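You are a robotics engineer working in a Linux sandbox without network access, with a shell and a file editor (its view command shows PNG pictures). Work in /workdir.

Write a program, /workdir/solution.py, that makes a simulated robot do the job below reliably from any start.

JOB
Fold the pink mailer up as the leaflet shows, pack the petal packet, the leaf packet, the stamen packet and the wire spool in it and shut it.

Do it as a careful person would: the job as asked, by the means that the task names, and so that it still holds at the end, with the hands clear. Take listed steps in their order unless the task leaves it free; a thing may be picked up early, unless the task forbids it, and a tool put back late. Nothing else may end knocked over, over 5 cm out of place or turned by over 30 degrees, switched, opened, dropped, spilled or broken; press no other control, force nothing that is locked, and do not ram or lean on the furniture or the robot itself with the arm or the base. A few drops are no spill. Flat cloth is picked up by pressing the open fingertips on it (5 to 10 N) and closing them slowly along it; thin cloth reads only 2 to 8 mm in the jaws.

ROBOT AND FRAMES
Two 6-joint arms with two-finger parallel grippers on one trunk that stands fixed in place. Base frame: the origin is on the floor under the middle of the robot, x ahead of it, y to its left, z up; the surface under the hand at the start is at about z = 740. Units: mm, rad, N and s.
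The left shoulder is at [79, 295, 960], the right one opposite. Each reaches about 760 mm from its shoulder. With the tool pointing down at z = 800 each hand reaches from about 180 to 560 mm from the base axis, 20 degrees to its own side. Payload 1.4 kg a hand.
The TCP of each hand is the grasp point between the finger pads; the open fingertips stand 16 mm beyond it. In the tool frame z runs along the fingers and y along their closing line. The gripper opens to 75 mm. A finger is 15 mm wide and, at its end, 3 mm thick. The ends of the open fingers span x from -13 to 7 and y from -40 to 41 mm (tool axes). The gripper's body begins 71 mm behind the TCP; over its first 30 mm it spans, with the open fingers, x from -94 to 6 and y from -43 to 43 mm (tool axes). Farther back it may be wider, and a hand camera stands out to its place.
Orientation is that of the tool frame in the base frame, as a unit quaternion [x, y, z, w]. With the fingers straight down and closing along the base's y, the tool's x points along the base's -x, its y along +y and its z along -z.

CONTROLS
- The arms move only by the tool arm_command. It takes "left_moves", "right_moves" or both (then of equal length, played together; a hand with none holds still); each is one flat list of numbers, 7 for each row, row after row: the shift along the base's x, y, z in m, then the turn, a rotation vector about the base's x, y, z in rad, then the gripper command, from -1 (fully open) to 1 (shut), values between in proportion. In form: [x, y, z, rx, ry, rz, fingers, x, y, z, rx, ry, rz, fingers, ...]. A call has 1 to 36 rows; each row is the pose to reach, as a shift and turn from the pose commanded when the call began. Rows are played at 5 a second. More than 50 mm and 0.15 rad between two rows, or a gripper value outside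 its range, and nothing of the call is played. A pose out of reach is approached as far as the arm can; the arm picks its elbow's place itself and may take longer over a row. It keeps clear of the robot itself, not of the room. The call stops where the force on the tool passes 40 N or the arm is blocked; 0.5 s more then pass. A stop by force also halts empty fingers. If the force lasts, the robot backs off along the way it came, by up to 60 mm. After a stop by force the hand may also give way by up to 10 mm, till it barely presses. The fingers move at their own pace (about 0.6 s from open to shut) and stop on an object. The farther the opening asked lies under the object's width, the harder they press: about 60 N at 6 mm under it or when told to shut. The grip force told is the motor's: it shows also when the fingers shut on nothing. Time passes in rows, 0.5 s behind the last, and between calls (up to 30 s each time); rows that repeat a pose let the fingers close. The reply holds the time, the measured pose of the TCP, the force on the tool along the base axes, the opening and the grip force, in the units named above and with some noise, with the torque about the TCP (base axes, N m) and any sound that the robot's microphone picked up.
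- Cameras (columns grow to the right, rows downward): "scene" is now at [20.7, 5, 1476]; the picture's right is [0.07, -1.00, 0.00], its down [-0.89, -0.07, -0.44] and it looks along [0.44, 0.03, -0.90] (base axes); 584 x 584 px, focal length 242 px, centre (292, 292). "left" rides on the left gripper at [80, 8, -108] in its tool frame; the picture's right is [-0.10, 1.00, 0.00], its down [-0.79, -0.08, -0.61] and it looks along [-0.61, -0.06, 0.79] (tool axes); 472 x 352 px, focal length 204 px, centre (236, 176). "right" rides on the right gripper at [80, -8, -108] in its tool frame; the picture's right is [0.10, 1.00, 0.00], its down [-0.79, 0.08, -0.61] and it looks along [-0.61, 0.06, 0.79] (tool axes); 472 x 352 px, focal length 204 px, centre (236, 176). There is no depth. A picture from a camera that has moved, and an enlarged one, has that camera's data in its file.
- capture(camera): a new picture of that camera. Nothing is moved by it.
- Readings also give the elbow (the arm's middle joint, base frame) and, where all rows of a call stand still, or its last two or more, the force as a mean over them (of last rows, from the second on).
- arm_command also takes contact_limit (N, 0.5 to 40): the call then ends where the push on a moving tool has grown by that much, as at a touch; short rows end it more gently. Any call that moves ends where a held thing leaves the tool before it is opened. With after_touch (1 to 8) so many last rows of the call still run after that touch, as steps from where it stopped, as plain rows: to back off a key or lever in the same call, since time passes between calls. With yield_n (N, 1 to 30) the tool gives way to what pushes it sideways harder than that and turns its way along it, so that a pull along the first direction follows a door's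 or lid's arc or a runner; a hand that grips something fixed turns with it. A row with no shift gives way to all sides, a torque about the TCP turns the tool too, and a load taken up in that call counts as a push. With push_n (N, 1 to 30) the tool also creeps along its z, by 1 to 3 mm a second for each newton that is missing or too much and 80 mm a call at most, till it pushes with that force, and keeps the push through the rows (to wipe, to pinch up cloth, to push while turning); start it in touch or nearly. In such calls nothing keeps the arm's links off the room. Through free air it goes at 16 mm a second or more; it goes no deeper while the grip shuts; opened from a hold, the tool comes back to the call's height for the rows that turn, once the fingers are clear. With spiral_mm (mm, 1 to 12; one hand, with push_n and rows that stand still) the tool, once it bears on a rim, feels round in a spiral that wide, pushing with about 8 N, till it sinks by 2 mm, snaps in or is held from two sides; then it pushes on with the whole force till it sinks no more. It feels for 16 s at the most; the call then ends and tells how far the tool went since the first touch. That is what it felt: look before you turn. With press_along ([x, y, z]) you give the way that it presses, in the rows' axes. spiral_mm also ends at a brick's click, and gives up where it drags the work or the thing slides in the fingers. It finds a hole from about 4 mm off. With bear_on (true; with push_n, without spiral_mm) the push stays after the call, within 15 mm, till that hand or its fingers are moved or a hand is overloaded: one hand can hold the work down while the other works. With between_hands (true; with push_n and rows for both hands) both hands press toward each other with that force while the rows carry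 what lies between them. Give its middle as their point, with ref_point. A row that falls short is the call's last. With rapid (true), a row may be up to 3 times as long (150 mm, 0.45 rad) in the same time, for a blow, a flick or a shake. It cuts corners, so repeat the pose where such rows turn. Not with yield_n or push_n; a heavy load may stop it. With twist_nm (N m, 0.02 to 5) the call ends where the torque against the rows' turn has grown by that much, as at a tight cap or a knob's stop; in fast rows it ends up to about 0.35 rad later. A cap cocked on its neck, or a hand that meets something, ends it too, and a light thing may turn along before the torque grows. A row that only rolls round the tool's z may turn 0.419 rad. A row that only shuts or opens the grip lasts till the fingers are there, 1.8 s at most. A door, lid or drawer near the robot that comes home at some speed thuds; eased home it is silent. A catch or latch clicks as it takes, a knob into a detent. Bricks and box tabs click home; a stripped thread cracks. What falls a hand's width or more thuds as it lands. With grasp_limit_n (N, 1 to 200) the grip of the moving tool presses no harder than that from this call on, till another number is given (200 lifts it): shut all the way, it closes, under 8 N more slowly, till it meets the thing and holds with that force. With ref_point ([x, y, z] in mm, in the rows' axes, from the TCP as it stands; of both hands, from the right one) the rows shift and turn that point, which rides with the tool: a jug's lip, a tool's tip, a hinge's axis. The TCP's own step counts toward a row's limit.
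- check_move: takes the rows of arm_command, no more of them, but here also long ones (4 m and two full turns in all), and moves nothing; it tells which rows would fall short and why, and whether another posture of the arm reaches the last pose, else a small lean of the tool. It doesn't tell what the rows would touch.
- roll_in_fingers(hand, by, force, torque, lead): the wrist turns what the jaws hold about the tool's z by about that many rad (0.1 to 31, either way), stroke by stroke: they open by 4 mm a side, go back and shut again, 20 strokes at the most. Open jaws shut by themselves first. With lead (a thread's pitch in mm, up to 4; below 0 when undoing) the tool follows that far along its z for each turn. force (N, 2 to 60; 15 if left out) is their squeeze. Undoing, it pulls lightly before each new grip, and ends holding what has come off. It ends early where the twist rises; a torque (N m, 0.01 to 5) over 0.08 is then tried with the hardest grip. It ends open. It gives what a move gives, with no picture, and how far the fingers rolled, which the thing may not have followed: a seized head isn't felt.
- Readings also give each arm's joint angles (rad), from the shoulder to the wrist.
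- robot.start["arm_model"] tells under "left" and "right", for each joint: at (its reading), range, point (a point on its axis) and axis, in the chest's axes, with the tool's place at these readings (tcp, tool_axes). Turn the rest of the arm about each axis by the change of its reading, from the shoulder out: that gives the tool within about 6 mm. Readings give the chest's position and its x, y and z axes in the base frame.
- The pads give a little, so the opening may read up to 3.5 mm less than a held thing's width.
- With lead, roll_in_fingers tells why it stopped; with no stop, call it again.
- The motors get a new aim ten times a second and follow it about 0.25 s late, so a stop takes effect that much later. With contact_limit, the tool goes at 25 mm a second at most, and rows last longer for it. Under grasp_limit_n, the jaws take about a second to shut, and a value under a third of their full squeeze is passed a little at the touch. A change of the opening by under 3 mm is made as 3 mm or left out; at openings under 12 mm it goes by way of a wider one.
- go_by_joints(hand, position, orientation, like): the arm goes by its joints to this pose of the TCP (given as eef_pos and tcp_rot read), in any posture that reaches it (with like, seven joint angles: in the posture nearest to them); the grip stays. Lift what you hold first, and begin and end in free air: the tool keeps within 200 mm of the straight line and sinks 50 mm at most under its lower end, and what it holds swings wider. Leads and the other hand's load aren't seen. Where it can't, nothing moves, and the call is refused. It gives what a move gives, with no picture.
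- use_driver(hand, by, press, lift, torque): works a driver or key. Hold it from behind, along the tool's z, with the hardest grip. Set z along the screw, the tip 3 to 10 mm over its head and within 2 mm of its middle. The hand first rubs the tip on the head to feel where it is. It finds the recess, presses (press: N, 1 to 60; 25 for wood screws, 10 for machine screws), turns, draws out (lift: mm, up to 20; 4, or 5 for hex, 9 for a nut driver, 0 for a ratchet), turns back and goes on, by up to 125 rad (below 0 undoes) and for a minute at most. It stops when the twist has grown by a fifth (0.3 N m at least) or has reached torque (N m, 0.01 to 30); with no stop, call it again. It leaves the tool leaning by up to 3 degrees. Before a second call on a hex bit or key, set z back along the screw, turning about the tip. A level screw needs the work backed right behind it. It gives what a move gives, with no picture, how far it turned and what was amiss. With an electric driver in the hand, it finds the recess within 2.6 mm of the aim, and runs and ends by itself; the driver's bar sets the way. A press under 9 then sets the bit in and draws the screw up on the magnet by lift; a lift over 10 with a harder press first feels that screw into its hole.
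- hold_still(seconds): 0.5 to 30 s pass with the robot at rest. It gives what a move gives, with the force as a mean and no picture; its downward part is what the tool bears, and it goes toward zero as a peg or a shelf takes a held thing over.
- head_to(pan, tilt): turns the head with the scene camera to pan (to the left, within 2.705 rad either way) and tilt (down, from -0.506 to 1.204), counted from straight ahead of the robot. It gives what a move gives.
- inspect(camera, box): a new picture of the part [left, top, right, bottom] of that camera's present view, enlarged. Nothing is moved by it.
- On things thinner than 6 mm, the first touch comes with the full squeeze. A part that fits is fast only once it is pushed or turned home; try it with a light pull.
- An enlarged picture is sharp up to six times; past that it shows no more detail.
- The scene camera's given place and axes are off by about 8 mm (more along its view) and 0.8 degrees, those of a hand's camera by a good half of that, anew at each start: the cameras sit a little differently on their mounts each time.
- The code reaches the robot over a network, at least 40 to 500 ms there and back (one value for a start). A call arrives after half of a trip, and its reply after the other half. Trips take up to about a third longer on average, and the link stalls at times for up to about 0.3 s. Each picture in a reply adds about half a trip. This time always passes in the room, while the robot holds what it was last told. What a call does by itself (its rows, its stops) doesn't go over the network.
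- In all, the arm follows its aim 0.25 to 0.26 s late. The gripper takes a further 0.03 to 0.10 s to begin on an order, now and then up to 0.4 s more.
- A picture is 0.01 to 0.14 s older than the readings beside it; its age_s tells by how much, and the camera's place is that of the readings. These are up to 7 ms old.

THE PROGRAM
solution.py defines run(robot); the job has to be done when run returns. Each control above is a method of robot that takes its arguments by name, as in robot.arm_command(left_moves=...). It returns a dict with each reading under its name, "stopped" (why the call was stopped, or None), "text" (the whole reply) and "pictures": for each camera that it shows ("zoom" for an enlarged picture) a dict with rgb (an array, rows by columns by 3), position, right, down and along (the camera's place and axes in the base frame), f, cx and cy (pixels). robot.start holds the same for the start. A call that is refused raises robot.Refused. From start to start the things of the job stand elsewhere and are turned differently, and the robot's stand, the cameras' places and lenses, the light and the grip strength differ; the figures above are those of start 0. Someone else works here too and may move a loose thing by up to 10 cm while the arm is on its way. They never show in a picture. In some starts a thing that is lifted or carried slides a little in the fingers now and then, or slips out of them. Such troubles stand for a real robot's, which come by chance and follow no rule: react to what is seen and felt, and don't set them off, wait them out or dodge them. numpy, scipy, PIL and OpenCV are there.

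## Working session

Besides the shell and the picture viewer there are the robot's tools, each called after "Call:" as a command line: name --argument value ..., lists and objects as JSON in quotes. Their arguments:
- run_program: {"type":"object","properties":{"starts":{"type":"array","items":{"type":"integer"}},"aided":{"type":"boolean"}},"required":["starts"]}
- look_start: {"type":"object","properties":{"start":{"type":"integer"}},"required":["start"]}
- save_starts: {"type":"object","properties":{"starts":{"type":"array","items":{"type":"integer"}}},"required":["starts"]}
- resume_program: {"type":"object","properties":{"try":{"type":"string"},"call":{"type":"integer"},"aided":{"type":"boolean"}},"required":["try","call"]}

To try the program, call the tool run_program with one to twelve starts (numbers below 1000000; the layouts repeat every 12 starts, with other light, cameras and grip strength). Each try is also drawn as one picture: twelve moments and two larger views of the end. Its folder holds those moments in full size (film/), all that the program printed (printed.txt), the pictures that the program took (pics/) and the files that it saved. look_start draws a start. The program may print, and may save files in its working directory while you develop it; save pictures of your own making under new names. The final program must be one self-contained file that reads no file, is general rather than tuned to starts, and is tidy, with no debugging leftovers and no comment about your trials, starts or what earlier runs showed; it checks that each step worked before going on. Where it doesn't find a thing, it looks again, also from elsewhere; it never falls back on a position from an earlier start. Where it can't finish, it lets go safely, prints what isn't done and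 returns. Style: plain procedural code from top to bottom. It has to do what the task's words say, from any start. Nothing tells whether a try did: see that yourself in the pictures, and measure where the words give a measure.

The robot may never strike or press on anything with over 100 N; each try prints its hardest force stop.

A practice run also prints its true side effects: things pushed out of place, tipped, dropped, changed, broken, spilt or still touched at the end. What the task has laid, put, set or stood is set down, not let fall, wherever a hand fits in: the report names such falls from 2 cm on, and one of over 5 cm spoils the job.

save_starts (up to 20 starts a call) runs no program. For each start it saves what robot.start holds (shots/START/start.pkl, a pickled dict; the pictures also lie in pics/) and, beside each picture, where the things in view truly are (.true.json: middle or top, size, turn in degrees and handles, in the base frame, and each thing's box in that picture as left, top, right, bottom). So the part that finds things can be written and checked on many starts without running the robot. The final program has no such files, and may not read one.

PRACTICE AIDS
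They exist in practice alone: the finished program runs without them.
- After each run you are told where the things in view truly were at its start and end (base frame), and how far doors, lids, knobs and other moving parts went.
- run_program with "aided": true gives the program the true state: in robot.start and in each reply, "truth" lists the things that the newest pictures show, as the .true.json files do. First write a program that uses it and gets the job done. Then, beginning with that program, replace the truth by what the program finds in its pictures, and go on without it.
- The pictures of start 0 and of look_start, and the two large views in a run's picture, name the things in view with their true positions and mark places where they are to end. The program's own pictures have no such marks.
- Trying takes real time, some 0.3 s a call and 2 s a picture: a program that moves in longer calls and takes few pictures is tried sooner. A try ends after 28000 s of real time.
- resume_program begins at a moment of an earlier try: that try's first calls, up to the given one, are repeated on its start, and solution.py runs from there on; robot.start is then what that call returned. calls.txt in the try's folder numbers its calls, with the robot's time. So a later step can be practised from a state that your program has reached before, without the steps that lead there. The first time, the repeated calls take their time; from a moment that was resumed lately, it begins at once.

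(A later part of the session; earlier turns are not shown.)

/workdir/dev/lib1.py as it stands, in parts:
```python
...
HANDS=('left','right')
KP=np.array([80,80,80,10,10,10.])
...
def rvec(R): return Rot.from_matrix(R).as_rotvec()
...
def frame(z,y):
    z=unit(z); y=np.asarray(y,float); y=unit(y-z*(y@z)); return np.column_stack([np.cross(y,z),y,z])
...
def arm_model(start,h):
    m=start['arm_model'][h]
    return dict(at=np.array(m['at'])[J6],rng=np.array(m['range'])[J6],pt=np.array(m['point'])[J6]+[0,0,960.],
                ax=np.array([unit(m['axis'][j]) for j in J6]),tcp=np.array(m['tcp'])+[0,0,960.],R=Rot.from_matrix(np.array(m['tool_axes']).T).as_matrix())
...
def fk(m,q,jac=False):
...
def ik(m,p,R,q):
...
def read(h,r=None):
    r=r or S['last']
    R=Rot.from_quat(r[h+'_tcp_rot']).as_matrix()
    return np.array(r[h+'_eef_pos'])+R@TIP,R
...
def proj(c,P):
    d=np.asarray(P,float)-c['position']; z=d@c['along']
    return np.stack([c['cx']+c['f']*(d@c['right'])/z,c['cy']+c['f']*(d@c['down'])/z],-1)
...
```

View /workdir/v.png

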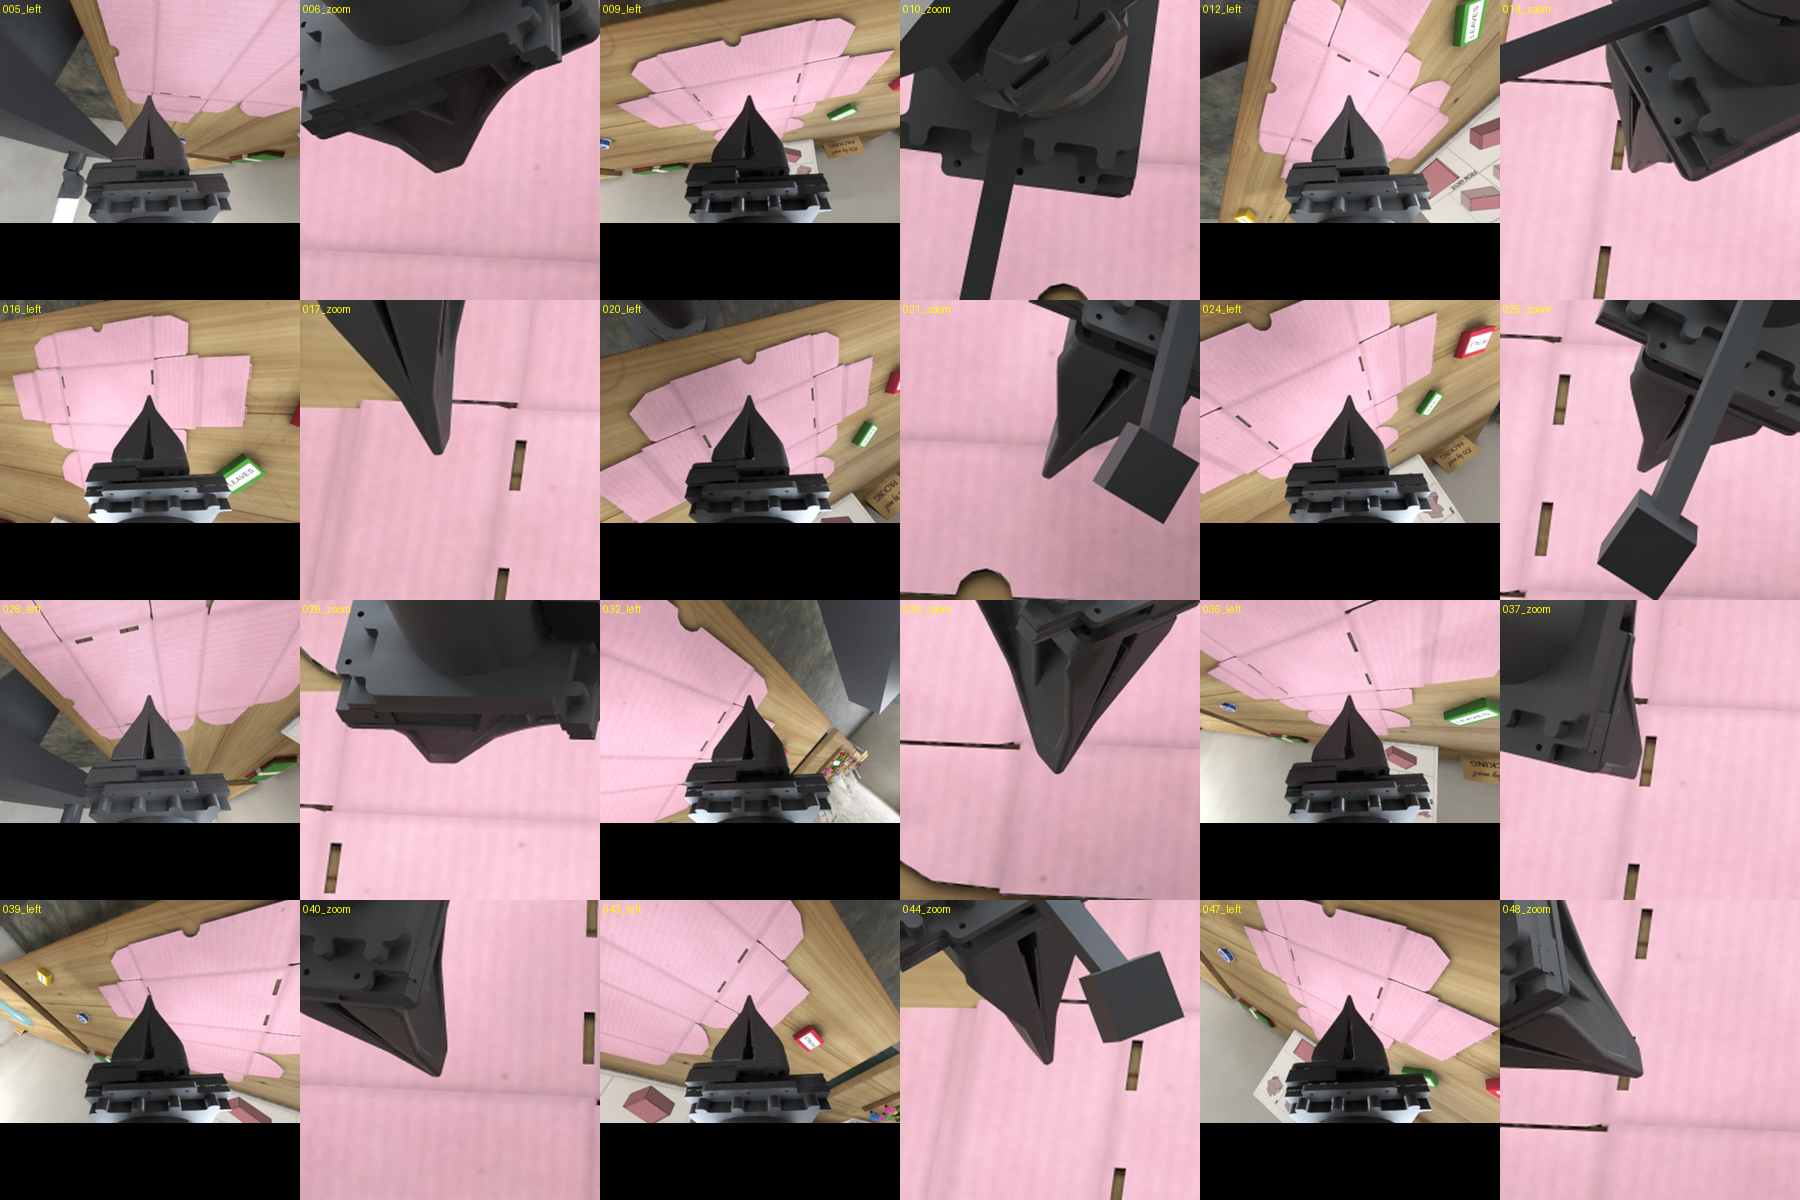

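```bash
cd /workdir/dev; cat > a5.py <<'E'
exec(open('lib1.py').read())
import pickle,sys
from scipy.optimize import least_squares
from scipy.ndimage import map_coordinates
px=np.array([(774,1284),(1025,1281),(1025,1277),(1107,1270),(1178,1228),(1177,1113),(1166,1103),(1221,1099),(1221,1087),(1419,1076),(1416,776),(1217,767),(1217,755),(1163,748),(1173,738),(1172,626),(1100,584),(1018,579),(994,565),(1030,558),(1075,528),(1112,486),(1151,428),(1150,324),(992,269),(991,249),(976,249),(974,140),(966,112),(945,89),(915,80),(1003,805),(1016,874)],float)
src=np.array([(1025,1098),(455,1100),(1018,573.5),(451,576),(991,249),(472,250),(1221,1099),(256,1104),(1217,755),(254,760)],float)
dst=np.array([(94.8,-56.5),(-94.8,-56.5),(94.8,119.5),(-94.8,119.5),(86.8,229.6),(-86.8,229.6),(161.2,-57.7),(-161.2,-57.7),(161.2,57.7),(-161.2,57.7)])
H=cv2.findHomography(src,dst)[0]
print(cv2.perspectiveTransform(src[None],H)[0]-dst)
print(np.round(cv2.perspectiveTransform(px[None],H)[0],1).tolist())
E
python3 a5.py | tail -1
```

```text
[[10.8, -118.7], [94.6, -118.3], [94.6, -116.9], [122.0, -114.8], [145.9, -100.8], [146.1, -62.3], [142.4, -58.9], [160.9, -57.7], [160.9, -53.6], [227.3, -50.3], [227.7, 50.7], [160.9, 54.0], [161.0, 58.1], [142.9, 60.5], [146.3, 63.9], [146.4, 101.7], [122.4, 116.0], [94.9, 117.7], [86.9, 122.5], [99.0, 124.8], [114.2, 134.9], [126.8, 149.1], [140.2, 168.7], [140.3, 203.9], [87.3, 222.7], [87.1, 229.5], [82.0, 229.5], [81.8, 266.5], [79.2, 276.0], [72.2, 283.8], [62.1, 286.9], [89.0, 41.6], [93.1, 18.3]]
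```

```bash
cd /workdir/dev; cat > vis0.py <<'E'
from scipy.optimize import least_squares
from scipy.ndimage import map_coordinates
HALF=[(10.5,-118),(94.8,-118),(94.8,-116.5),(122,-114.6),(146,-100.8),(146,-63),(142.5,-59.5),(161.2,-57.8),(161.2,-53.8),(227.6,-50.4),(227.6,50.4),(161.2,53.8),(161.2,57.8),(142.5,59.5),(146,63),(146,101.3),(122,115.6),(94.8,117.5),(86.8,122),(99,124.6),(114.2,134.7),(126.8,149),(140.2,168.5),(140.2,203.7),(86.8,222.6),(86.8,229.6),(81.8,229.6),(81.8,266.5),(79.2,276),(72.2,283.6),(62,286.6)]
OUTLINE=np.array(HALF+[(-x,y) for x,y in HALF[::-1]])
def outline_points(step=4):
    P=[];N=[];I=[]
    for i in range(len(OUTLINE)-1):
        a,b=OUTLINE[i],OUTLINE[i+1]; L=np.linalg.norm(b-a)
        if L<9 or (abs(abs(a[1])-58.6)<1 and abs(abs(b[1])-58.6)<1): continue
        for t in np.arange(3,L-2.9,step):
            p=a+(b-a)*t/L
            if abs(p[0])>227 and 15<abs(p[1])<44: continue
            P.append(p); N.append([(b-a)[1]/L,-(b-a)[0]/L]); I.append(i)
    return np.array(P),np.array(N),np.array(I)
def pinkness(rgb):
    f=cv2.GaussianBlur(rgb.astype(np.float32),(0,0),0.6)+8
    return np.log(f[...,2]/f[...,1]),f
def moved(c,x,about=None):
    R=Rot.from_rotvec(x[3:6]).as_matrix(); o=c['position'] if about is None else about
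    return dict(c,position=o+R@(c['position']-o)+x[:3],right=R@c['right'],down=R@c['down'],along=R@c['along'])
def to_base(pose,P,z):
    c,s=np.cos(pose[2]),np.sin(pose[2]); P=np.asarray(P,float)
    return np.stack([pose[0]+c*P[...,0]-s*P[...,1],pose[1]+s*P[...,0]+c*P[...,1],np.broadcast_to(z,P.shape[:-1])],-1)
def find_edges(c,pose,reach):
    P,N,I=outline_points()
    out=to_base([0,0,pose[2]],N,0); top=to_base(pose,P,743.)
    facing=((c['position']-top)*out).sum(1)>0
    X=to_base(pose,P,np.where(facing,740.5,743.))
    uv=proj(c,X); t=proj(c,X+np.cross([0,0,1],out))-uv; n=np.c_[t[:,1],-t[:,0]]; n/=np.linalg.norm(n,axis=1)[:,None]
    n*=np.sign(((proj(c,X+out)-uv)*n).sum(1))[:,None]
    pk,f=pinkness(c['rgb']); s=np.arange(-reach-4,reach+4.01,0.5)
    xy=uv[:,None]+n[:,None]*s[None,:,None]-0.5
    smp=lambda a:map_coordinates(a,[xy[...,1],xy[...,0]],order=1,cval=np.nan)
    k=smp(pk); B=smp(f[...,2]); Rr=smp(f[...,0])
    ok=np.zeros(len(P),bool); d=np.zeros(len(P))
    for i in range(len(P)):
        g=np.nan_to_num((B[i,6:-10]-B[i,10:-6])*(k[i,2:-14]>0.02)*(k[i,14:-2]<-0.15)*(Rr[i,2:-14]>70))
        j=g.argmax()
        if g[j]<15 or (X[i]-c['position'])@c['along']<20: continue
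        b=B[i,j+3:j+14]
        if not np.isfinite(b).all(): continue
        w=np.clip(b[:-1]-b[1:],0,None)**2
        d[i]=(w*(s[j+3:j+13]+.25)).sum()/w.sum(); ok[i]=True
    return X[ok],(uv+n*d[:,None])[ok],n[ok],I[ok]
def fit_camera(c,pose,reaches=(24,16,8,4,3)):
    x=np.zeros(6)
    for reach in reaches:
        X,uv,n,I=find_edges(moved(c,x),pose,reach)
        res=lambda x:np.r_[((proj(moved(c,x),X)-uv)*n).sum(1),x[:3]/20,x[3:]/0.1]
        x=least_squares(res,x,loss='soft_l1' if reach>8 else 'cauchy',f_scale=reach/8,x_scale=[1,1,1,.005,.005,.005]).x
    r=res(x)[:-6]
    return x,r,X,uv,I
E
cat > a6.py <<'E'
exec(open('lib1.py').read()); exec(open('vis0.py').read())
import pickle,collections
out={}; resid=collections.defaultdict(list); ims=[]
for s,pose in((0,[365,81,np.radians(-88.8)]),(5,[375,28,np.radians(-62.8)])):
    am,log=pickle.load(open(f'../runs/005_start{s}/log.pkl','rb')); out[s]=(am,[])
    for l in log:
        c=l['pic']; x,r,X,uv,I=fit_camera(c,pose); c2=moved(c,x)
        mm=r*np.linalg.norm(X-c2['position'],axis=1)/c['f']
        for i,v in zip(I,mm): resid[min(i,len(OUTLINE)-2-i)].append(v)
        if l['tag']=='blank': print('scene',x[:3],np.degrees(x[3:]),len(r),np.round(np.median(abs(r)),2)); out[s][1].append(dict(tag='scene',x=x,c={k:v for k,v in c.items() if k!='rgb'})); continue
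        h=l['tag']; p,R=read(h,l['r']); Rx=Rot.from_rotvec(x[3:]).as_matrix()
        tip=c2['position']+Rx@(p-c['position'])
        print(h[0],'n',len(r),'res',np.round(np.median(abs(r)),2),'cam',x[:3],'tool',R.T@x[:3],'rot',np.degrees(x[3:]),'tool',R.T@np.degrees(x[3:]),'tip',tip-p)
        out[s][1].append(dict(tag=h,x=x,c={k:v for k,v in c.items() if k!='rgb'},r=l['r'],s=l['s'],X=X,uv=uv,res=r))
print({int(i):round(float(np.median(v)),1) for i,v in sorted(resid.items())})
pickle.dump(out,open('cal.pkl','wb'))
E
time python3 a6.py
```

```text
scene [-12.4   7.   -4.6] [-0.6 -0.9 -0.6] 329 0.23Traceback (most recent call last):
  File "/workdir/dev/a6.py", line 11, in <module>
    h=l['tag']; p,R=read(h,l['r']); Rx=Rot.from_rotvec(x[3:]).as_matrix()
                    ~~~~^^^^^^^^^^
  File "<string>", line 49, in read
KeyError: 'left_tcp_rot'

real	0m0.695s
user	0m0.722s
sys	0m0.118s
```

```bash
cd /workdir/dev; python3 - <<'E'
s=open('a6.py').read()
s=s.replace("h=l['tag']; p,R=read(h,l['r']);","h=l['tag']; st0=pickle.load(open(f'../shots/{s}/start.pkl','rb')); c0=st0['pictures'][h]; p0,R0=read(h,st0); A=lambda c:Rot.from_matrix(np.c_[c['right'],c['down'],c['along']]).as_matrix(); R=A(c)@A(c0).T@R0; p=c['position']+R@R0.T@(p0-c0['position']); l['r']=(p,R);")
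open('a6.py','w').write(s)
E
time python3 a6.py
```

```text
scene [-12.4   7.   -4.6] [-0.6 -0.9 -0.6] 329 0.23
l n 129 res 0.13 cam [ 1.4  0.1 -0.3] tool [-0.   1.5  0.1] rot [-0.6 -0.7 -0.9] tool [-0.2 -0.5  1.2] tip [ 0.4 -0.6  0.9]
l n 257 res 0.15 cam [ 1.1  3.8 -1.6] tool [-0.2  3.7  2.1] rot [-0.8  0.2 -0.6] tool [1.  0.1 0.2] tip [ 0.9  1.4 -1.8]
l n 214 res 0.18 cam [-0.7  0.1 -5.3] tool [ 0.  -1.6  5.1] rot [-1.2 -0.2 -0.4] tool [ 0.5 -1.1  0.2] tip [-0.5 -2.9 -4.1]
l n 229 res 0.2 cam [ 0.1  3.2 -5.7] tool [-2.5  4.2  4.3] rot [-1.5 -1.4  0.1] tool [ 1.4 -1.3  0.9] tip [ 3.7 -0.5 -4.3]
l n 203 res 0.31 cam [ 1.6  2.6 -5. ] tool [-2.5  0.7  5.2] rot [-1.4 -0.1  0.1] tool [ 1.4 -0.3  0.1] tip [ 1.8 -0.7 -5.8]
l n 148 res 0.16 cam [ 1.8  0.1 -4.2] tool [-1.9 -1.3  4. ] rot [-1.2 -0.2  0.4] tool [ 1.2 -0.2 -0.5] tip [ 2.  -1.8 -4.5]
l n 139 res 0.11 cam [-1.8 -0.  -1.1] tool [ 0.1 -1.8  1.2] rot [-0.8 -0.8 -0.6] tool [-0.7 -0.8  0.7] tip [-1.3 -1.4  0.1]
l n 70 res 0.15 cam [2.2 4.2 0.1] tool [-4.6  1.1  0.9] rot [-2.3 -0.8  0.5] tool [2.1 1.2 0. ] tip [ 2.7  0.2 -3.7]
l n 175 res 0.15 cam [-0.5  2.   0.8] tool [ 0.5  1.5 -1.5] rot [-0.7 -0.8 -1. ] tool [ 0.9 -0.7  0.9] tip [-0.6 -0.8  3. ]
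l n 167 res 0.15 cam [ 1.6  4.4 -2.2] tool [-0.5  5.1  0.2] rot [-0.8 -0.6 -0.9] tool [ 0.8 -0.3  1.1] tip [ 1.5  1.7 -0.2]
l n 128 res 0.1 cam [-1.3  3.6 -0.2] tool [-1.6  3.4  0.7] rot [-1.7 -1.3 -0.4] tool [2.1 0.3 0.5] tip [ 1.9 -0.6 -1. ]
l n 207 res 0.17 cam [-0.3  3.4 -1.1] tool [-0.6  3.5 -0.7] rot [-1.  -1.1 -0.8] tool [ 1.3 -0.4  1. ] tip [1.  0.3 1.7]
r n 144 res 0.18 cam [-0.5  3.8 -5.2] tool [-2.6  2.1  5.6] rot [-0.2 -1.5 -0.5] tool [ 1.4  0.7 -0.1] tip [ 2.9  3.4 -5.1]
r n 127 res 0.12 cam [ 0.2 -1.  -3.9] tool [-0.2 -0.6  4. ] rot [-0.5 -0.3 -0.4] tool [ 0.1 -0.6  0.3] tip [ 0.3 -2.4 -3. ]
r n 87 res 0.17 cam [-0.9  4.9 -5.2] tool [-5.9 -0.3  4.1] rot [-0.4 -1.5 -0.4] tool [1.3 0.4 0.8] tip [ 2.9  4.2 -6.3]
r n 139 res 0.13 cam [-1.3  2.3 -1.4] tool [-1.6  0.3  2.5] rot [-0.6 -1.3 -0.1] tool [ 1.   1.  -0.3] tip [ 0.4  1.6 -4. ]
r n 229 res 0.16 cam [-1.5  3.7 -2.2] tool [-3.   2.5  2.4] rot [-0.5 -1.  -0.2] tool [1.1 0.3 0. ] tip [ 0.7  2.7 -2.6]
r n 226 res 0.12 cam [ 2.6 -0.6 -5.8] tool [-0.7 -2.   6. ] rot [-1.  -0.5 -0.3] tool [ 0.9 -0.6 -0.2] tip [ 3.5 -2.6 -5.1]
r n 264 res 0.18 cam [ 0.5  3.  -2.6] tool [-0.6  2.4  3.2] rot [-0.9 -0.8 -0.4] tool [ 1.2 -0.4 -0.1] tip [ 2.1  1.  -2. ]
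r n 194 res 0.14 cam [-0.1  0.8 -1.9] tool [ 0.7 -0.1  2. ] rot [-1.  -0.6 -0.2] tool [ 1.  -0.4 -0.4] tip [ 0.8 -0.9 -2.1]
r n 178 res 0.13 cam [-1.2  2.4 -2.5] tool [-2.2  0.8  2.8] rot [-0.4 -1.1 -0.5] tool [1.1 0.4 0.5] tip [ 1.8  1.9 -3.6]
r n 203 res 0.21 cam [-1.9  3.1 -2.4] tool [-3.7  1.6  1.7] rot [-0.6 -1.1 -0.5] tool [0.9 0.9 0.4] tip [ 1.1  1.7 -3. ]
r n 91 res 0.09 cam [ 0.   4.  -3.7] tool [-2.9 -1.5  4.3] rot [-0.4 -1.6 -0.1] tool [ 1.6  0.1 -0.3] tip [ 2.4  3.5 -5.6]
r n 136 res 0.11 cam [ 1.8  0.2 -2.8] tool [ 0.1 -1.   3.1] rot [-0.8 -0.8 -0.3] tool [ 1.1  0.5 -0.2] tip [ 3.5 -1.4 -3.5]
scene [ -1.9  -8.1 -15.6] [1.  0.3 0. ] 138 0.22
l n 57 res 0.08 cam [  3.9   0.9 -56.1] tool [22.8 14.  49.5] rot [-13.2   7.6   5.8] tool [  7.  -12.9  -7.1] tip [  9.3 -13.7 -25. ]
l n 77 res 0.1 cam [-19.8 -10.  -13.6] tool [ 22.8 -11.8   4.5] rot [-5.6 -6.1  0.1] tool [ 4.8 -6.2 -2.6] tip [-11.4 -17.5   0.4]
l n 75 res 0.1 cam [-0.8 -5.4 -8.3] tool [-4.6 -5.4  6.9] rot [-4.9 -0.7  0.8] tool [ 2.4 -4.1 -1.5] tip [  1.4 -15.5  -3.4]
l n 76 res 0.08 cam [-16.3 -11.6 -14.2] tool [ 13.6 -19.    7.5] rot [-4.7 -5.   1.1] tool [ 3.6 -5.  -3.3] tip [ -6.6 -19.3  -8.1]
l n 53 res 0.07 cam [-1.1 -3.9  0.1] tool [-3.9 -0.8  0.6] rot [-3.1 -3.4  0.2] tool [-3.6 -2.9  0.5] tip [ 5.6 -9.8  4.9]
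l n 43 res 0.13 cam [23.4 25.7 -8.2] tool [-13.5  32.2   7.2] rot [-8.6  8.3  0.4] tool [ 9.   5.3 -5.9] tip [ 12.4  14.4 -13.7]
l n 45 res 0.07 cam [-3.1 -1.9  1.3] tool [ 2.5 -2.9 -0.5] rot [-5.5 -0.9  1.3] tool [ 5.  -2.4 -1.1] tip [ 0.2 -9.   9.8]
l n 29 res 0.08 cam [-12.1 -10.7  -5.7] tool [15.9 -0.   6.3] rot [-1.9 -5.9  0.9] tool [ 5.5 -2.7 -1.1] tip [ -0.2 -13.9  -2.3]
l n 54 res 0.6 cam [41.5 -2.7 40.6] tool [-41.6 -31.9 -25.1] rot [-3.  13.8  3.8] tool [ -1.3  10.2 -10.4] tip [18.4 -2.3 20.7]
l n 48 res 0.1 cam [ 687.8 -849.9   -3.4] tool [  146.3 -1083.6    -2.8] rot [19.2 30.3 34.6] tool [-48.2   5.2 -11.6] tip [ 582.9 -797.8    9.2]
l n 47 res 0.12 cam [-3.  -9.2 -0.6] tool [-9.6 -0.   1.4] rot [-4.3 -1.4  0.3] tool [-2.7 -3.5 -0.7] tip [  0.3 -17.8   5.8]
l n 117 res 0.16 cam [-18.6  -7.5  -3.6] tool [18.2  5.3  7.4] rot [-3.3 -6.   1.1] tool [ 6.3 -2.9  0.6] tip [ -4.7 -14.1   2.1]
r n 0 res nan cam [0. 0. 0.] tool [0. 0. 0.] rot [0. 0. 0.] tool [0. 0. 0.] tip [0. 0. 0.]
r n 0 res nan cam [0. 0. 0.] tool [0. 0. 0.] rot [0. 0. 0.] tool [0. 0. 0.] tip [0. 0. 0.]
r n 0 res nan cam [0. 0. 0.] tool [0. 0. 0.] rot [-0.  0. -0.] tool [ 0. -0.  0.] tip [ 0. -0. -0.]
r n 4 res 0.07 cam [ 1.4 -3.1 -3.2] tool [ 1.1 -3.5  2.9] rot [-2.4 -0.1 -0.7] tool [ 2.3  0.9 -0.2] tip [ 2.2 -8.  -5.5]
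r n 0 res nan cam [0. 0. 0.] tool [0. 0. 0.] rot [0. 0. 0.] tool [0. 0. 0.] tip [0. 0. 0.]
r n 0 res nan cam [0. 0. 0.] tool [0. 0. 0.] rot [0. 0. 0.] tool [0. 0. 0.] tip [0. 0. 0.]
r n 0 res nan cam [0. 0. 0.] tool [0. 0. 0.] rot [0. 0. 0.] tool [0. 0. 0.] tip [0. 0. 0.]
r n 0 res nan cam [0. 0. 0.] tool [0. 0. 0.] rot [0. 0. 0.] tool [0. 0. 0.] tip [0. 0. 0.]
r n 0 res nan cam [0. 0. 0.] tool [0. 0. 0.] rot [0. 0. 0.] tool [0. 0. 0.] tip [0. 0. 0.]
r n 0 res nan cam [0. 0. 0.] tool [0. 0. 0.] rot [0. 0. 0.] tool [0. 0. 0.] tip [0. 0. 0.]
r n 0 res nan cam [0. 0. 0.] tool [0. 0. 0.] rot [0. 0. 0.] tool [0. 0. 0.] tip [0. 0. 0.]
r n 0 res nan cam [0. 0. 0.] tool [0. 0. 0.] rot [0. 0. 0.] tool [0. 0. 0.] tip [0. 0. 0.]
{0: -0.1, 2: 0.3, 3: 0.2, 4: -0.0, 8: 0.4, 9: 0.2, 10: -0.1, 14: -0.3, 15: 0.0, 16: 0.2, 17: 0.5, 18: 0.8, 19: 0.5, 20: 0.2, 21: 0.1, 22: -0.1, 23: 0.1, 26: -0.2, 27: -0.0, 28: 0.2, 29: 0.2, 30: 0.1}
numpy/_core/fromnumeric.py:3860: RuntimeWarning: Mean of empty slice.
  return _methods._mean(a, axis=axis, dtype=dtype,
numpy/_core/_methods.py:144: RuntimeWarning: invalid value encountered in scalar divide
  ret = ret.dtype.type(ret / rcount)

real	0m3.918s
user	0m3.875s
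sys	0m0.155s
```

```bash
cd /workdir/dev; cat > a7.py <<'E'
import pickle,numpy as np,cv2
ims=[];hs=[]
for s in range(12):
    d=pickle.load(open(f'../shots/{s}/start.pkl','rb'))
    for c in('left','right'):
        im=d['pictures'][c]['rgb']; ims.append(cv2.resize(im[:230],(236,115),interpolation=cv2.INTER_AREA))
        f=cv2.GaussianBlur(im.astype(np.float32),(0,0),1.2)+4; m=f.sum(2)>150
        H=np.histogram2d(np.log(f[...,2]/f[...,1])[m],np.log(f[...,0]/f[...,1])[m],[115,236],[[-.9,.4],[-.3,1.0]])[0]
        g=np.dstack([np.clip(np.log1p(H)*50,0,255).astype(np.uint8)]*3); g[int(115*.9/1.3),:,0]=255; g[:,int(236*.3/1.3),0]=255; hs.append(g)
rows=[]
for i in range(0,24,6): rows+= [np.hstack(ims[i:i+6]),np.hstack(hs[i:i+6])]
cv2.imwrite('../v.png',np.vstack(rows)[...,::-1])
E
python3 a7.py
```

```text
(no output)
```

View /workdir/v.png

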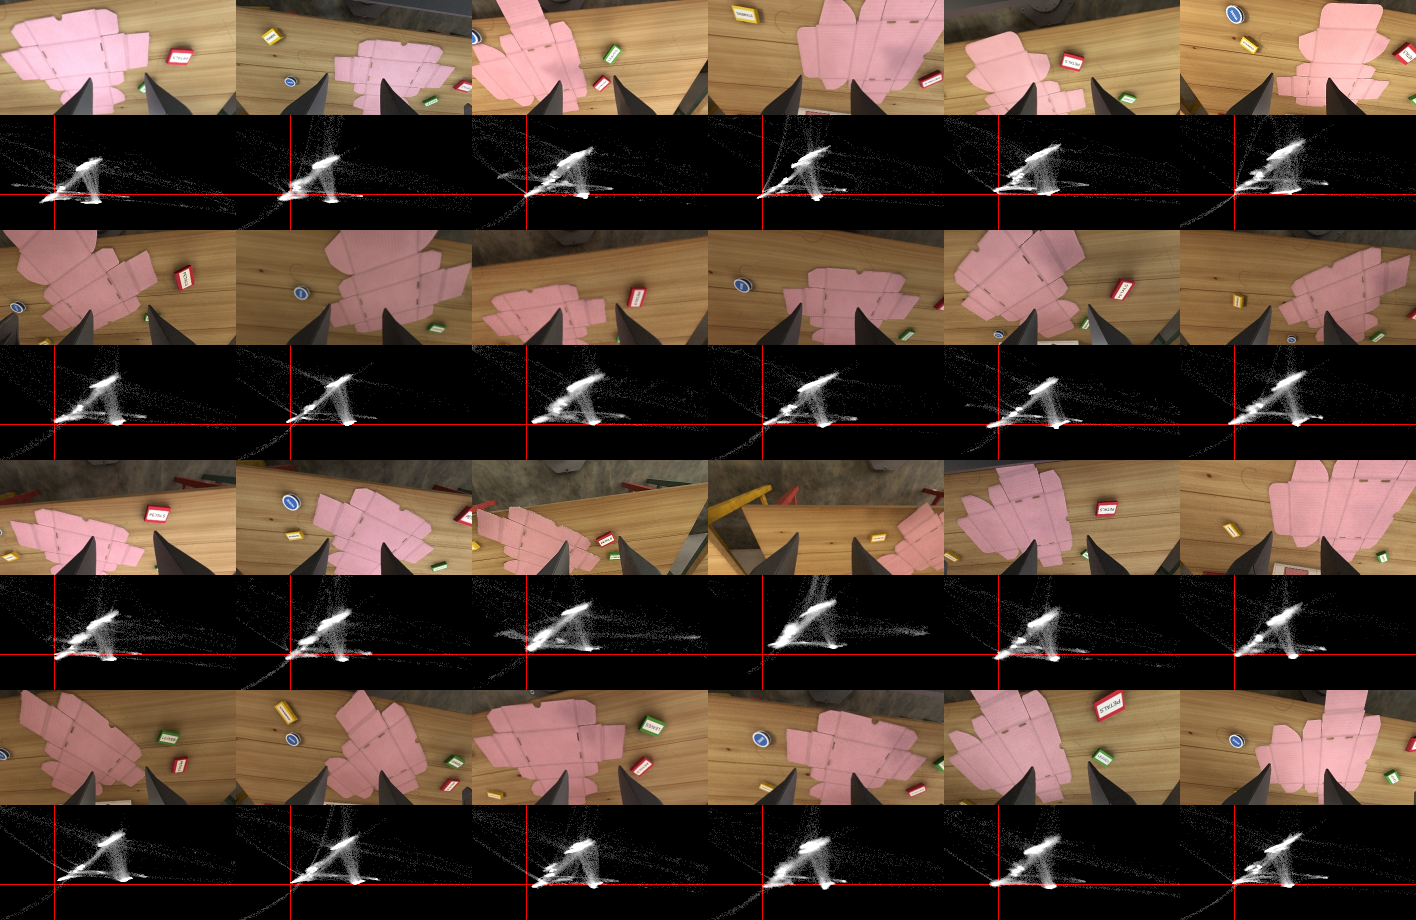

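```bash
cd /workdir/dev; python3 - <<'E'
s=open('vis0.py').read()
s=s.replace("""    return np.log(f[...,2]/f[...,1]),f""","""    r,b=np.log(f[...,0]/f[...,1]),np.log(f[...,2]/f[...,1])
    m=(r>0.13)&(r<0.5)&(b>-0.17)&(b<0.2)&(f[...,0]>100)&(r-abs(b)>0.12)
    r0,b0=np.median(r[m]),np.median(b[m])
    return b-b0,r-r0,f""")
s=s.replace("pk,f=pinkness","pk,pr,f=pinkness").replace("k=smp(pk);","k=smp(pk); kr=smp(pr);")
s=s.replace("(k[i,2:-14]>0.02)*(k[i,14:-2]<-0.15)*(Rr[i,2:-14]>70)","(k[i,2:-14]>-0.12)*(abs(kr[i,2:-14])<0.13)*(k[i,14:-2]<-0.25)*(kr[i,14:-2]>-0.16)*(Rr[i,2:-14]>70)")
open('vis0.py','w').write(s)
E
python3 a6.py | tail -26
```

```text
scene [ -3.6  -9.7 -16.9] [ 1.1  0.2 -0. ] 329 0.22
l n 133 res 0.13 cam [-9.2 -6.7 -2.1] tool [-3.3 -9.5  5.8] rot [-3.4 -4.4  1.1] tool [-3.7 -4.1  1.3] tip [ -1.1 -11.1   5.4]
l n 237 res 0.13 cam [-14.5 -16.3  -5. ] tool [ 14.2 -17.1  -2. ] rot [-5.  -3.6  1.1] tool [ 4.  -3.7 -3.2] tip [ -9.2 -21.    3.3]
l n 223 res 0.18 cam [-18.2 -10.5 -11.4] tool [  1.1 -22.9   6.8] rot [-4.2 -4.6  1.3] tool [-1.1 -5.7 -2.7] tip [ -7.  -18.5  -3. ]
l n 195 res 0.15 cam [-16.3 -11.9 -14.5] tool [ 13.5 -19.4   7.6] rot [-4.6 -5.   1.1] tool [ 3.5 -4.9 -3.3] tip [ -6.6 -19.4  -8.3]
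l n 137 res 0.08 cam [-14.   -5.6  -0.5] tool [ -6.3 -13.6   1.8] rot [-3.1 -5.1  1. ] tool [-5.4 -2.8 -0.1] tip [ -2.8 -11.6   4.2]
l n 229 res 0.17 cam [-11.8  -7.3  -2.3] tool [10.3 -9.5  0.2] rot [-3.  -5.5  0.7] tool [ 1.5 -6.1  0.1] tip [-4.5 -9.5 12. ]
l n 163 res 0.11 cam [-13.2  -8.2  -2.3] tool [11.8 -9.   4.9] rot [-3.7 -4.3  1. ] tool [ 2.8 -5.   0.7] tip [ -4.8 -12.7   9.1]
l n 139 res 0.12 cam [-13.1  -9.2  -4.7] tool [15.6  1.8  5.6] rot [-2.2 -6.3  1.2] tool [ 6.1 -2.7 -1.4] tip [ -0.5 -13.   -1.3]
l n 215 res 0.24 cam [-14.   -7.5  -1. ] tool [15.6 -2.7  1.5] rot [-2.3 -5.6  1.2] tool [ 3.7 -4.8  1.2] tip [-4.2 -8.8 11.3]
l n 234 res 0.14 cam [-13.5 -19.7   1.7] tool [ 19.3  -4.2 -13.5] rot [-5.4 -3.5  1.2] tool [ 4.6  1.3 -4.4] tip [-11.4 -23.6   0. ]
l n 130 res 0.15 cam [-16.8  -7.2  -0.4] tool [-12.3 -13.5  -1. ] rot [-4.4 -4.   1. ] tool [-5.3 -2.7 -1.1] tip [ -7.2 -16.3   5.9]
l n 232 res 0.22 cam [-15.5  -8.2  -2.7] tool [16.3  2.8  6.3] rot [-3.3 -5.2  1.1] tool [ 5.8 -2.4  0.5] tip [ -3.3 -14.8   2.2]
r n 139 res 0.1 cam [  3.1 -12.8  -6.8] tool [14.9 -0.  -0. ] rot [-2.4  4.  -2.1] tool [-3.   0.5  4.1] tip [  2.4 -13.5  -7.2]
r n 232 res 0.18 cam [ 4.2 -8.5 -7.2] tool [ 8.5 -5.2  6.5] rot [-1.2  3.7 -1.8] tool [-3.1  2.1  2.1] tip [  0.  -11.4 -10.4]
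r n 241 res 0.14 cam [ 12.5 -11.1  -8.8] tool [-10.2 -12.7   9.7] rot [-2.6  3.  -1.6] tool [3.2 2.5 1.3] tip [  8.4 -18.3 -15.9]
r n 233 res 0.15 cam [ 5.3 -6.2 -5.2] tool [-0.3 -8.   5.4] rot [-1.4  3.4 -1.8] tool [0.6 3.6 1.8] tip [  1.8 -11.6 -12.6]
r n 187 res 0.13 cam [ 3.2 -2.2 -2.4] tool [-2.1 -3.6  1.9] rot [-0.4  4.1 -1.5] tool [0.7 3.1 3. ] tip [ -0.8  -5.5 -10.4]
r n 220 res 0.14 cam [  3.2 -11.1  -6.4] tool [11.8 -3.4  4.8] rot [-1.3  3.5 -2.8] tool [-3.3  0.7  3.2] tip [  0.6 -12.2  -6.5]
r n 120 res 0.22 cam [ 2.8 -8.7 -2.2] tool [ 6.9 -6.4 -0.1] rot [-1.4  2.4 -2.7] tool [-2.1  0.7  3.2] tip [ 2.1 -9.6 -2.6]
r n 202 res 0.16 cam [  8.3 -13.9 -10.2] tool [13.9 -2.8 12.9] rot [-1.4  3.3 -2.4] tool [-3.8  1.1  1.7] tip [  3.2 -17.2 -11.8]
r n 73 res 0.08 cam [ 2.6 -6.  -6.9] tool [ 6.3 -6.8  2.4] rot [-0.7  3.9 -2.2] tool [-2.9 -0.   3.4] tip [ 1.7 -5.4 -5.5]
r n 164 res 0.14 cam [  7.8 -12.3  -8.2] tool [ 11.2 -10.1   7. ] rot [-2.1  3.4 -1.6] tool [-1.9  3.5  1.7] tip [  4.9 -17.2 -14.9]
r n 209 res 0.18 cam [  5.  -10.2 -10.8] tool [12.9 -1.9  8.7] rot [-1.3  3.9 -1.6] tool [-3.4  1.6  2.2] tip [  1.3 -12.9 -14.2]
r n 158 res 0.13 cam [  3.9 -11.7  -7.8] tool [11.9 -1.9  8.2] rot [-1.2  3.3 -2.6] tool [-3.6  0.1  2.5] tip [ -0.2 -12.5  -6.8]
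{0: -0.1, 2: 0.2, 3: 0.2, 4: 0.0, 8: 0.7, 9: 0.2, 10: -0.1, 14: -0.3, 15: 0.0, 16: 0.2, 17: -0.6, 18: 1.0, 19: 0.8, 20: 0.3, 21: 0.1, 22: -0.0, 23: 0.0, 26: -0.2, 27: -0.1, 28: 0.3, 29: 0.2, 30: 0.1}
```

```bash
cd /workdir/dev; cat > a8.py <<'E'
exec(open('lib1.py').read()); exec(open('vis0.py').read())
import pickle
np.set_printoptions(precision=2)
cal=pickle.load(open('cal.pkl','rb'))
def grav(m,q):
    p,R,J,pt=fk(m,q,True); ax=J[3:].T
    com=[((pt[1]+pt[2])/2,1.4,1),((pt[2]+pt[3])/2,1.0,2),((pt[3]+pt[4])/2,.45,3),((pt[4]+pt[5])/2,.4,4),(pt[5]+R@[0,0,45],.75,5)]
    return np.array([sum(ax[j]@np.cross(c-pt[j],[0,0,-9.81*w])/1000 for c,w,k in com if k>=j) for j in range(6)])
for s,(am,L) in cal.items():
  for h in HANDS:
    m=arm_model({'arm_model':am},h); D=[]
    for l in L:
        if l['tag']!=h: continue
        p,R=l['r']; q,e=ik(m,p,R,m['at']); c=l['c']; c2=moved(c,l['x'])
        A=lambda c:Rot.from_matrix(np.c_[c['right'],c['down'],c['along']]).as_matrix()
        D.append((q,R.T@(c['position']-p),R.T@A(c),c2['position'],A(c2),grav(m,q),l['s']))
    for name,use in(('off',[]),('+flex',[0]),('+back',[1]),('+both',[0,1]),('+base',[0,1,2])):
        def res(x,full=False):
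            out=[]
            for q,t,Rc,pc,Ac,g,sg in D:
                qq=q+x[:6]+(0 in use)*x[12:18]*g+(1 in use)*x[18:24]*sg
                p,R=fk(m,qq)
                if 2 in use:
                    Rb=Rot.from_rotvec(x[27:30]).as_matrix(); p=Rb@(p-[400,0,740])+[400,0,740]+x[24:27]; R=Rb@R
                dp=p+R@(t+x[6:9])-pc; dr=rvec(R@Rot.from_rotvec(x[9:12]).as_matrix()@Rc@Ac.T)
                out.append(np.r_[dp+np.cross(dr,-R@t),np.degrees(dr)*2.5])
            if full: return np.array(out)
            return np.r_[np.ravel(out),x[:6]/.1,x[6:9]/4,x[9:12]/.008,x[12:18]/.05,x[18:24]/.02,x[24:27]/10,x[27:]/.02]
        x=least_squares(res,np.zeros(30),x_scale='jac').x; r=res(x,True)
        print(s,h[0],name,'rms tip',np.sqrt((r[:,:3]**2).mean(0)),'deg',np.sqrt((r[:,3:]**2).mean(0))/2.5)
        if name in('+both','off'): print('     off',np.degrees(x[:6]),'mount',x[6:9],np.degrees(x[9:12]),'flex',np.degrees(x[12:18]),'back',np.degrees(x[18:24]))
E
python3 a8.py
```

```text
0 l off rms tip [0.72 0.94 0.94] deg [0.3  0.26 0.21]
     off [-0.4  -0.83  2.06 -2.55 -0.66 -0.76] mount [-3.11 -1.09 -2.13] [0.19 0.39 0.05] flex [0. 0. 0. 0. 0. 0.] back [0. 0. 0. 0. 0. 0.]
0 l +flex rms tip [0.58 0.86 0.88] deg [0.26 0.22 0.22]
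0 l +back rms tip [0.74 0.66 0.94] deg [0.29 0.26 0.27]
0 l +both rms tip [0.55 0.53 0.87] deg [0.26 0.21 0.29]
     off [-0.41 -1.73  1.03 -2.02 -0.78 -0.78] mount [-2.79 -0.66  0.03] [0.06 0.33 0.03] flex [-0.    0.08  0.16  0.49  0.26  0.  ] back [-0.09 -0.07  0.04  0.08 -0.08 -0.1 ]
0 l +base rms tip [0.53 0.39 0.49] deg [0.14 0.12 0.21]
0 r off rms tip [1.22 1.54 1.48] deg [0.22 0.35 0.31]
     off [ 0.16  0.36  0.09 -0.47  0.53  0.21] mount [-1.98  0.02  1.05] [ 0.71  0.07 -0.02] flex [0. 0. 0. 0. 0. 0.] back [0. 0. 0. 0. 0. 0.]
0 r +flex rms tip [1.08 1.09 1.38] deg [0.22 0.33 0.31]
0 r +back rms tip [0.91 1.37 1.51] deg [0.23 0.34 0.26]
0 r +both rms tip [0.77 0.91 1.42] deg [0.24 0.32 0.26]
     off [ 0.18  0.06 -0.65 -0.45  0.68  0.25] mount [-2.19  0.2   2.73] [ 0.54 -0.09 -0.02] flex [0.   0.01 0.14 0.77 1.09 0.  ] back [-0.13  0.   -0.03  0.02  0.03 -0.15]
0 r +base rms tip [0.39 0.52 0.39] deg [0.16 0.1  0.14]
5 l off rms tip [3.37 2.98 1.74] deg [0.51 0.73 0.36]
     off [ 1.92 -2.51  5.06 -8.43  0.04  2.77] mount [ 3.18 -0.92 -6.59] [-0.37 -0.34 -0.06] flex [0. 0. 0. 0. 0. 0.] back [0. 0. 0. 0. 0. 0.]
5 l +flex rms tip [1.44 2.63 1.1 ] deg [0.77 0.38 0.29]
5 l +back rms tip [3.12 2.99 1.83] deg [0.56 0.61 0.37]
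5 l +both rms tip [1.57 2.23 1.05] deg [0.79 0.41 0.35]
     off [ 2.1  -4.95  6.83 -7.72  0.46  3.1 ] mount [ 2.99 -0.64 -5.21] [-0.07 -0.16  0.  ] flex [ 0.    0.24 -0.37 -1.    4.69  0.  ] back [ 0.04 -0.2   0.27  0.31  0.37 -0.1 ]
5 l +base rms tip [0.58 0.46 0.62] deg [0.11 0.16 0.12]
5 r off rms tip [1.88 2.79 2.11] deg [0.32 0.38 0.24]
     off [-1.92  1.86 -1.74  3.43 -1.12  0.19] mount [-1.25 -2.86  4.22] [0.02 0.09 0.1 ] flex [0. 0. 0. 0. 0. 0.] back [0. 0. 0. 0. 0. 0.]
5 r +flex rms tip [0.94 2.62 1.4 ] deg [0.34 0.3  0.26]
5 r +back rms tip [1.79 2.06 2.15] deg [0.28 0.37 0.26]
5 r +both rms tip [0.97 1.84 1.44] deg [0.32 0.28 0.26]
     off [-1.81  3.44 -3.66  3.39 -0.59  0.38] mount [-0.33 -2.45  5.32] [-0.46 -0.19  0.08] flex [-0.   -0.14  0.3   0.67 -0.38  0.  ] back [-0.26  0.14 -0.15 -0.14 -0.09 -0.11]
5 r +base rms tip [0.58 0.66 0.73] deg [0.26 0.18 0.16]
```

```bash
cd /workdir/dev; python3 - <<'E'
s=open('a8.py').read()
s=s.replace("(('off',[]),('+flex',[0]),('+back',[1]),('+both',[0,1]),('+base',[0,1,2]))","(('base',[2]),('base+flex',[0,2]),('base+back',[1,2]),('all',[0,1,2]))")
s=s.replace("if name in('+both','off'): print(","if name in('base','all'): print('     base',x[24:27]+np.cross(x[27:],m['pt'][0]-[400,0,740]),np.degrees(x[27:]),")
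open('a8.py','w').write(s)
E
python3 a8.py
```

```text
0 l base rms tip [0.7  0.66 0.59] deg [0.28 0.2  0.16]
     base [-0.16  1.05 -0.95] [ 0.04 -1.04 -0.16]      off [-0.42  0.24  1.64 -2.34 -1.09 -0.65] mount [-3.09 -0.66 -2.52] [0.25 0.38 0.03] flex [ 0. -0.  0.  0.  0.  0.] back [ 0.  0.  0. -0.  0.  0.]
0 l base+flex rms tip [0.59 0.52 0.47] deg [0.14 0.16 0.17]
0 l base+back rms tip [0.63 0.46 0.56] deg [0.25 0.18 0.2 ]
0 l all rms tip [0.53 0.39 0.49] deg [0.14 0.12 0.21]
     base [-0.69  1.44 -1.55] [ 0.07 -1.1  -0.17]      off [-0.47 -0.48  0.8  -1.52 -1.28 -0.7 ] mount [-2.79 -0.42  0.19] [0.13 0.28 0.02] flex [-0.    0.06  0.06  0.6   0.79  0.  ] back [-0.08 -0.02  0.03  0.06 -0.07 -0.13]
0 r base rms tip [0.79 0.95 0.63] deg [0.23 0.21 0.18]
     base [-5.17  3.41 -7.38] [ 0.23 -1.56 -0.19]      off [-0.4   1.23 -0.56  0.32 -0.2  -0.34] mount [-2.65 -0.72 -1.09] [0.4  0.19 0.02] flex [-0. -0.  0. -0.  0. -0.] back [-0. -0. -0.  0. -0. -0.]
0 r base+flex rms tip [0.57 0.64 0.39] deg [0.21 0.11 0.2 ]
0 r base+back rms tip [0.54 0.78 0.51] deg [0.19 0.18 0.14]
0 r all rms tip [0.39 0.52 0.39] deg [0.16 0.1  0.14]
     base [ -3.89   3.15 -12.59] [ 0.16 -1.28 -0.16]      off [-0.29 -1.18 -0.22  1.05 -0.03 -0.22] mount [-2.88 -0.65  0.05] [0.42 0.13 0.02] flex [-0.    0.13 -0.1   0.66  0.71 -0.  ] back [-0.13 -0.05 -0.01 -0.04 -0.08 -0.05]
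5 l base rms tip [1.05 0.91 0.7 ] deg [0.18 0.16 0.14]
     base [-23.95  -2.94  -0.35] [ 0.19 -0.88  0.88]      off [ 0.35  0.4   0.74 -6.69 -0.51  0.76] mount [ 1.34 -0.19 -4.51] [ 0.1  -0.05  0.  ] flex [-0.  0.  0. -0.  0. -0.] back [ 0. -0. -0.  0. -0.  0.]
5 l base+flex rms tip [0.81 0.64 0.66] deg [0.14 0.23 0.14]
5 l base+back rms tip [0.66 0.55 0.64] deg [0.11 0.14 0.13]
5 l all rms tip [0.58 0.46 0.62] deg [0.11 0.16 0.12]
     base [-23.91  -2.03  -3.14] [ 0.18 -1.04  0.82]      off [ 0.36 -0.93  0.9  -5.65 -0.57  0.88] mount [ 1.62  0.1  -2.74] [ 0.11 -0.09 -0.  ] flex [ 0.    0.12 -0.15  0.49  1.18  0.  ] back [-0.16 -0.04  0.04  0.23 -0.02 -0.09]
5 r base rms tip [0.67 1.39 1.18] deg [0.34 0.35 0.19]
     base [12.19  0.77 -8.05] [ 0.41 -1.75  0.55]      off [-1.71  1.64  0.42  3.08 -1.66  1.03] mount [-0.68 -0.55  1.45] [-0.02 -0.04  0.03] flex [ 0.  0. -0. -0. -0.  0.] back [ 0. -0. -0.  0.  0. -0.]
5 r base+flex rms tip [0.63 1.2  0.78] deg [0.3  0.23 0.18]
5 r base+back rms tip [0.74 0.97 1.06] deg [0.31 0.32 0.18]
5 r all rms tip [0.58 0.66 0.73] deg [0.26 0.18 0.16]
     base [ 11.99  -2.62 -12.6 ] [ 0.07 -1.27  0.68]      off [-1.46  0.02  0.4   4.43 -1.39  1.42] mount [ 0.27 -0.74  5.02] [-0.21 -0.25  0.03] flex [-0.    0.07 -0.32  1.27 -0.4  -0.  ] back [-0.21  0.    0.02 -0.18 -0.17 -0.16]
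```

```bash
cd /workdir/dev; cat > a9.py <<'E'
exec(open('a8.py').read().split('for s,(am,L)')[0])
import json
FLEX=0.125/KP; BACK=-0.0017
out={}
for s,(am,L) in cal.items():
  out[s]={}
  for h in HANDS:
    m=arm_model({'arm_model':am},h); D=[]
    for l in L:
        if l['tag']=='scene': out[s]['scene']=np.round(l['x'],4).tolist()
        if l['tag']!=h: continue
        p,R=l['r']; q,e=ik(m,p,R,m['at']); c=l['c']; c2=moved(c,l['x'])
        A=lambda c:Rot.from_matrix(np.c_[c['right'],c['down'],c['along']]).as_matrix()
        D.append((q,R.T@(c['position']-p),R.T@A(c),c2['position'],A(c2),grav(m,q),l['s']))
    def res(x,full=False):
        o=[]
        for q,t,Rc,pc,Ac,g,sg in D:
            p,R=fk(m,q+x[:6]+FLEX*g+BACK*sg)
            Rb=Rot.from_rotvec(x[15:18]).as_matrix(); p=Rb@(p-m['pt'][0])+m['pt'][0]+x[12:15]; R=Rb@R
            dp=p+R@(t+x[6:9])-pc; dr=rvec(R@Rot.from_rotvec(x[9:12]).as_matrix()@Rc@Ac.T)
            o.append(np.r_[dp+np.cross(dr,-R@t),np.degrees(dr)*2.5])
        if full: return np.array(o)
        return np.r_[np.ravel(o),x[:6]/.1,x[6:9]/4,x[9:12]/.008,x[12:15]/20,x[15:]/.03]
    x=least_squares(res,np.zeros(18),x_scale='jac').x; r=res(x,True)
    print(s,h,np.sqrt((r**2).mean(0)),x[6:9]); out[s][h]=np.round(x,4).tolist()
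open('cal_const.py','w').write('CAL='+json.dumps(out).replace('"0"','0').replace('"5"','5')+'\n')
# finger pictures
x=np.array(out[0]['left']); am=cal[0][0]; m=arm_model({'arm_model':am},'left'); ims=[]
for name,tip,R0,rv,axes,off in(('003',[331.6,60.5,992.7],frame([0,-1,0],[0,0,1]),[.2,3.3,1.5],0,-37.5),('003',[331.6,60.5,992.7],frame([0,-1,0],[0,0,1]),[.2,3.3,1.5],0,40),('008',[326.9,58.8,998.2],frame([0,-1,0],[1,0,0]),[.1,-.1,.2],1,0)):
    R=Rot.from_rotvec(np.radians(rv)).as_matrix()@R0; q,e=ik(m,np.array(tip),R,m['at']); p,R=fk(m,q+x[:6]+FLEX*grav(m,q))
    Rb=Rot.from_rotvec(x[15:18]).as_matrix(); p=Rb@(p-m['pt'][0])+m['pt'][0]+x[12:15]; R=Rb@R
    c={k:np.array(v) for k,v in json.load(open(f'../runs/003_start0/pics/{name}_zoom.json')).items()}; c=moved(c,np.array(out[0]['scene']))
    im=cv2.imread(f'../runs/003_start0/pics/{name}_zoom.png'); k=3
    U,Z=np.meshgrid(np.arange(-100,100,1/k),np.arange(-150,15,1/k)); T=np.zeros(U.shape+(3,)); T[...,axes]=U; T[...,1-axes]=off; T[...,2]=Z
    uv=proj(c,p+T@R.T).astype(np.float32)-.5; o=cv2.remap(im,uv[...,0],uv[...,1],cv2.INTER_CUBIC); o=np.clip(o*1.5,0,255).astype(np.uint8)
    for u in range(-100,100,20): cv2.line(o,((u+100)*k,0),((u+100)*k,600),(0,255,255) if u==0 else (120,120,0))
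    for z in range(-140,15,20): cv2.line(o,(0,(z+150)*k),(600,(z+150)*k),(0,255,255) if z==0 else (120,120,0))
    ims.append(o)
cv2.imwrite('../v.png',np.hstack(ims))
E
python3 a9.py
```

```text
0 left [0.52 0.41 0.52 0.33 0.35 0.55] [-2.77 -0.29  0.46]
0 right [0.57 0.51 0.61 0.41 0.23 0.33] [-2.76 -0.57  0.92]
5 left [0.72 0.55 0.76 0.35 0.35 0.25] [ 1.45  0.25 -2.19]
5 right [0.55 0.77 1.06 0.71 0.64 0.25] [-0.01 -1.06  5.17]
```

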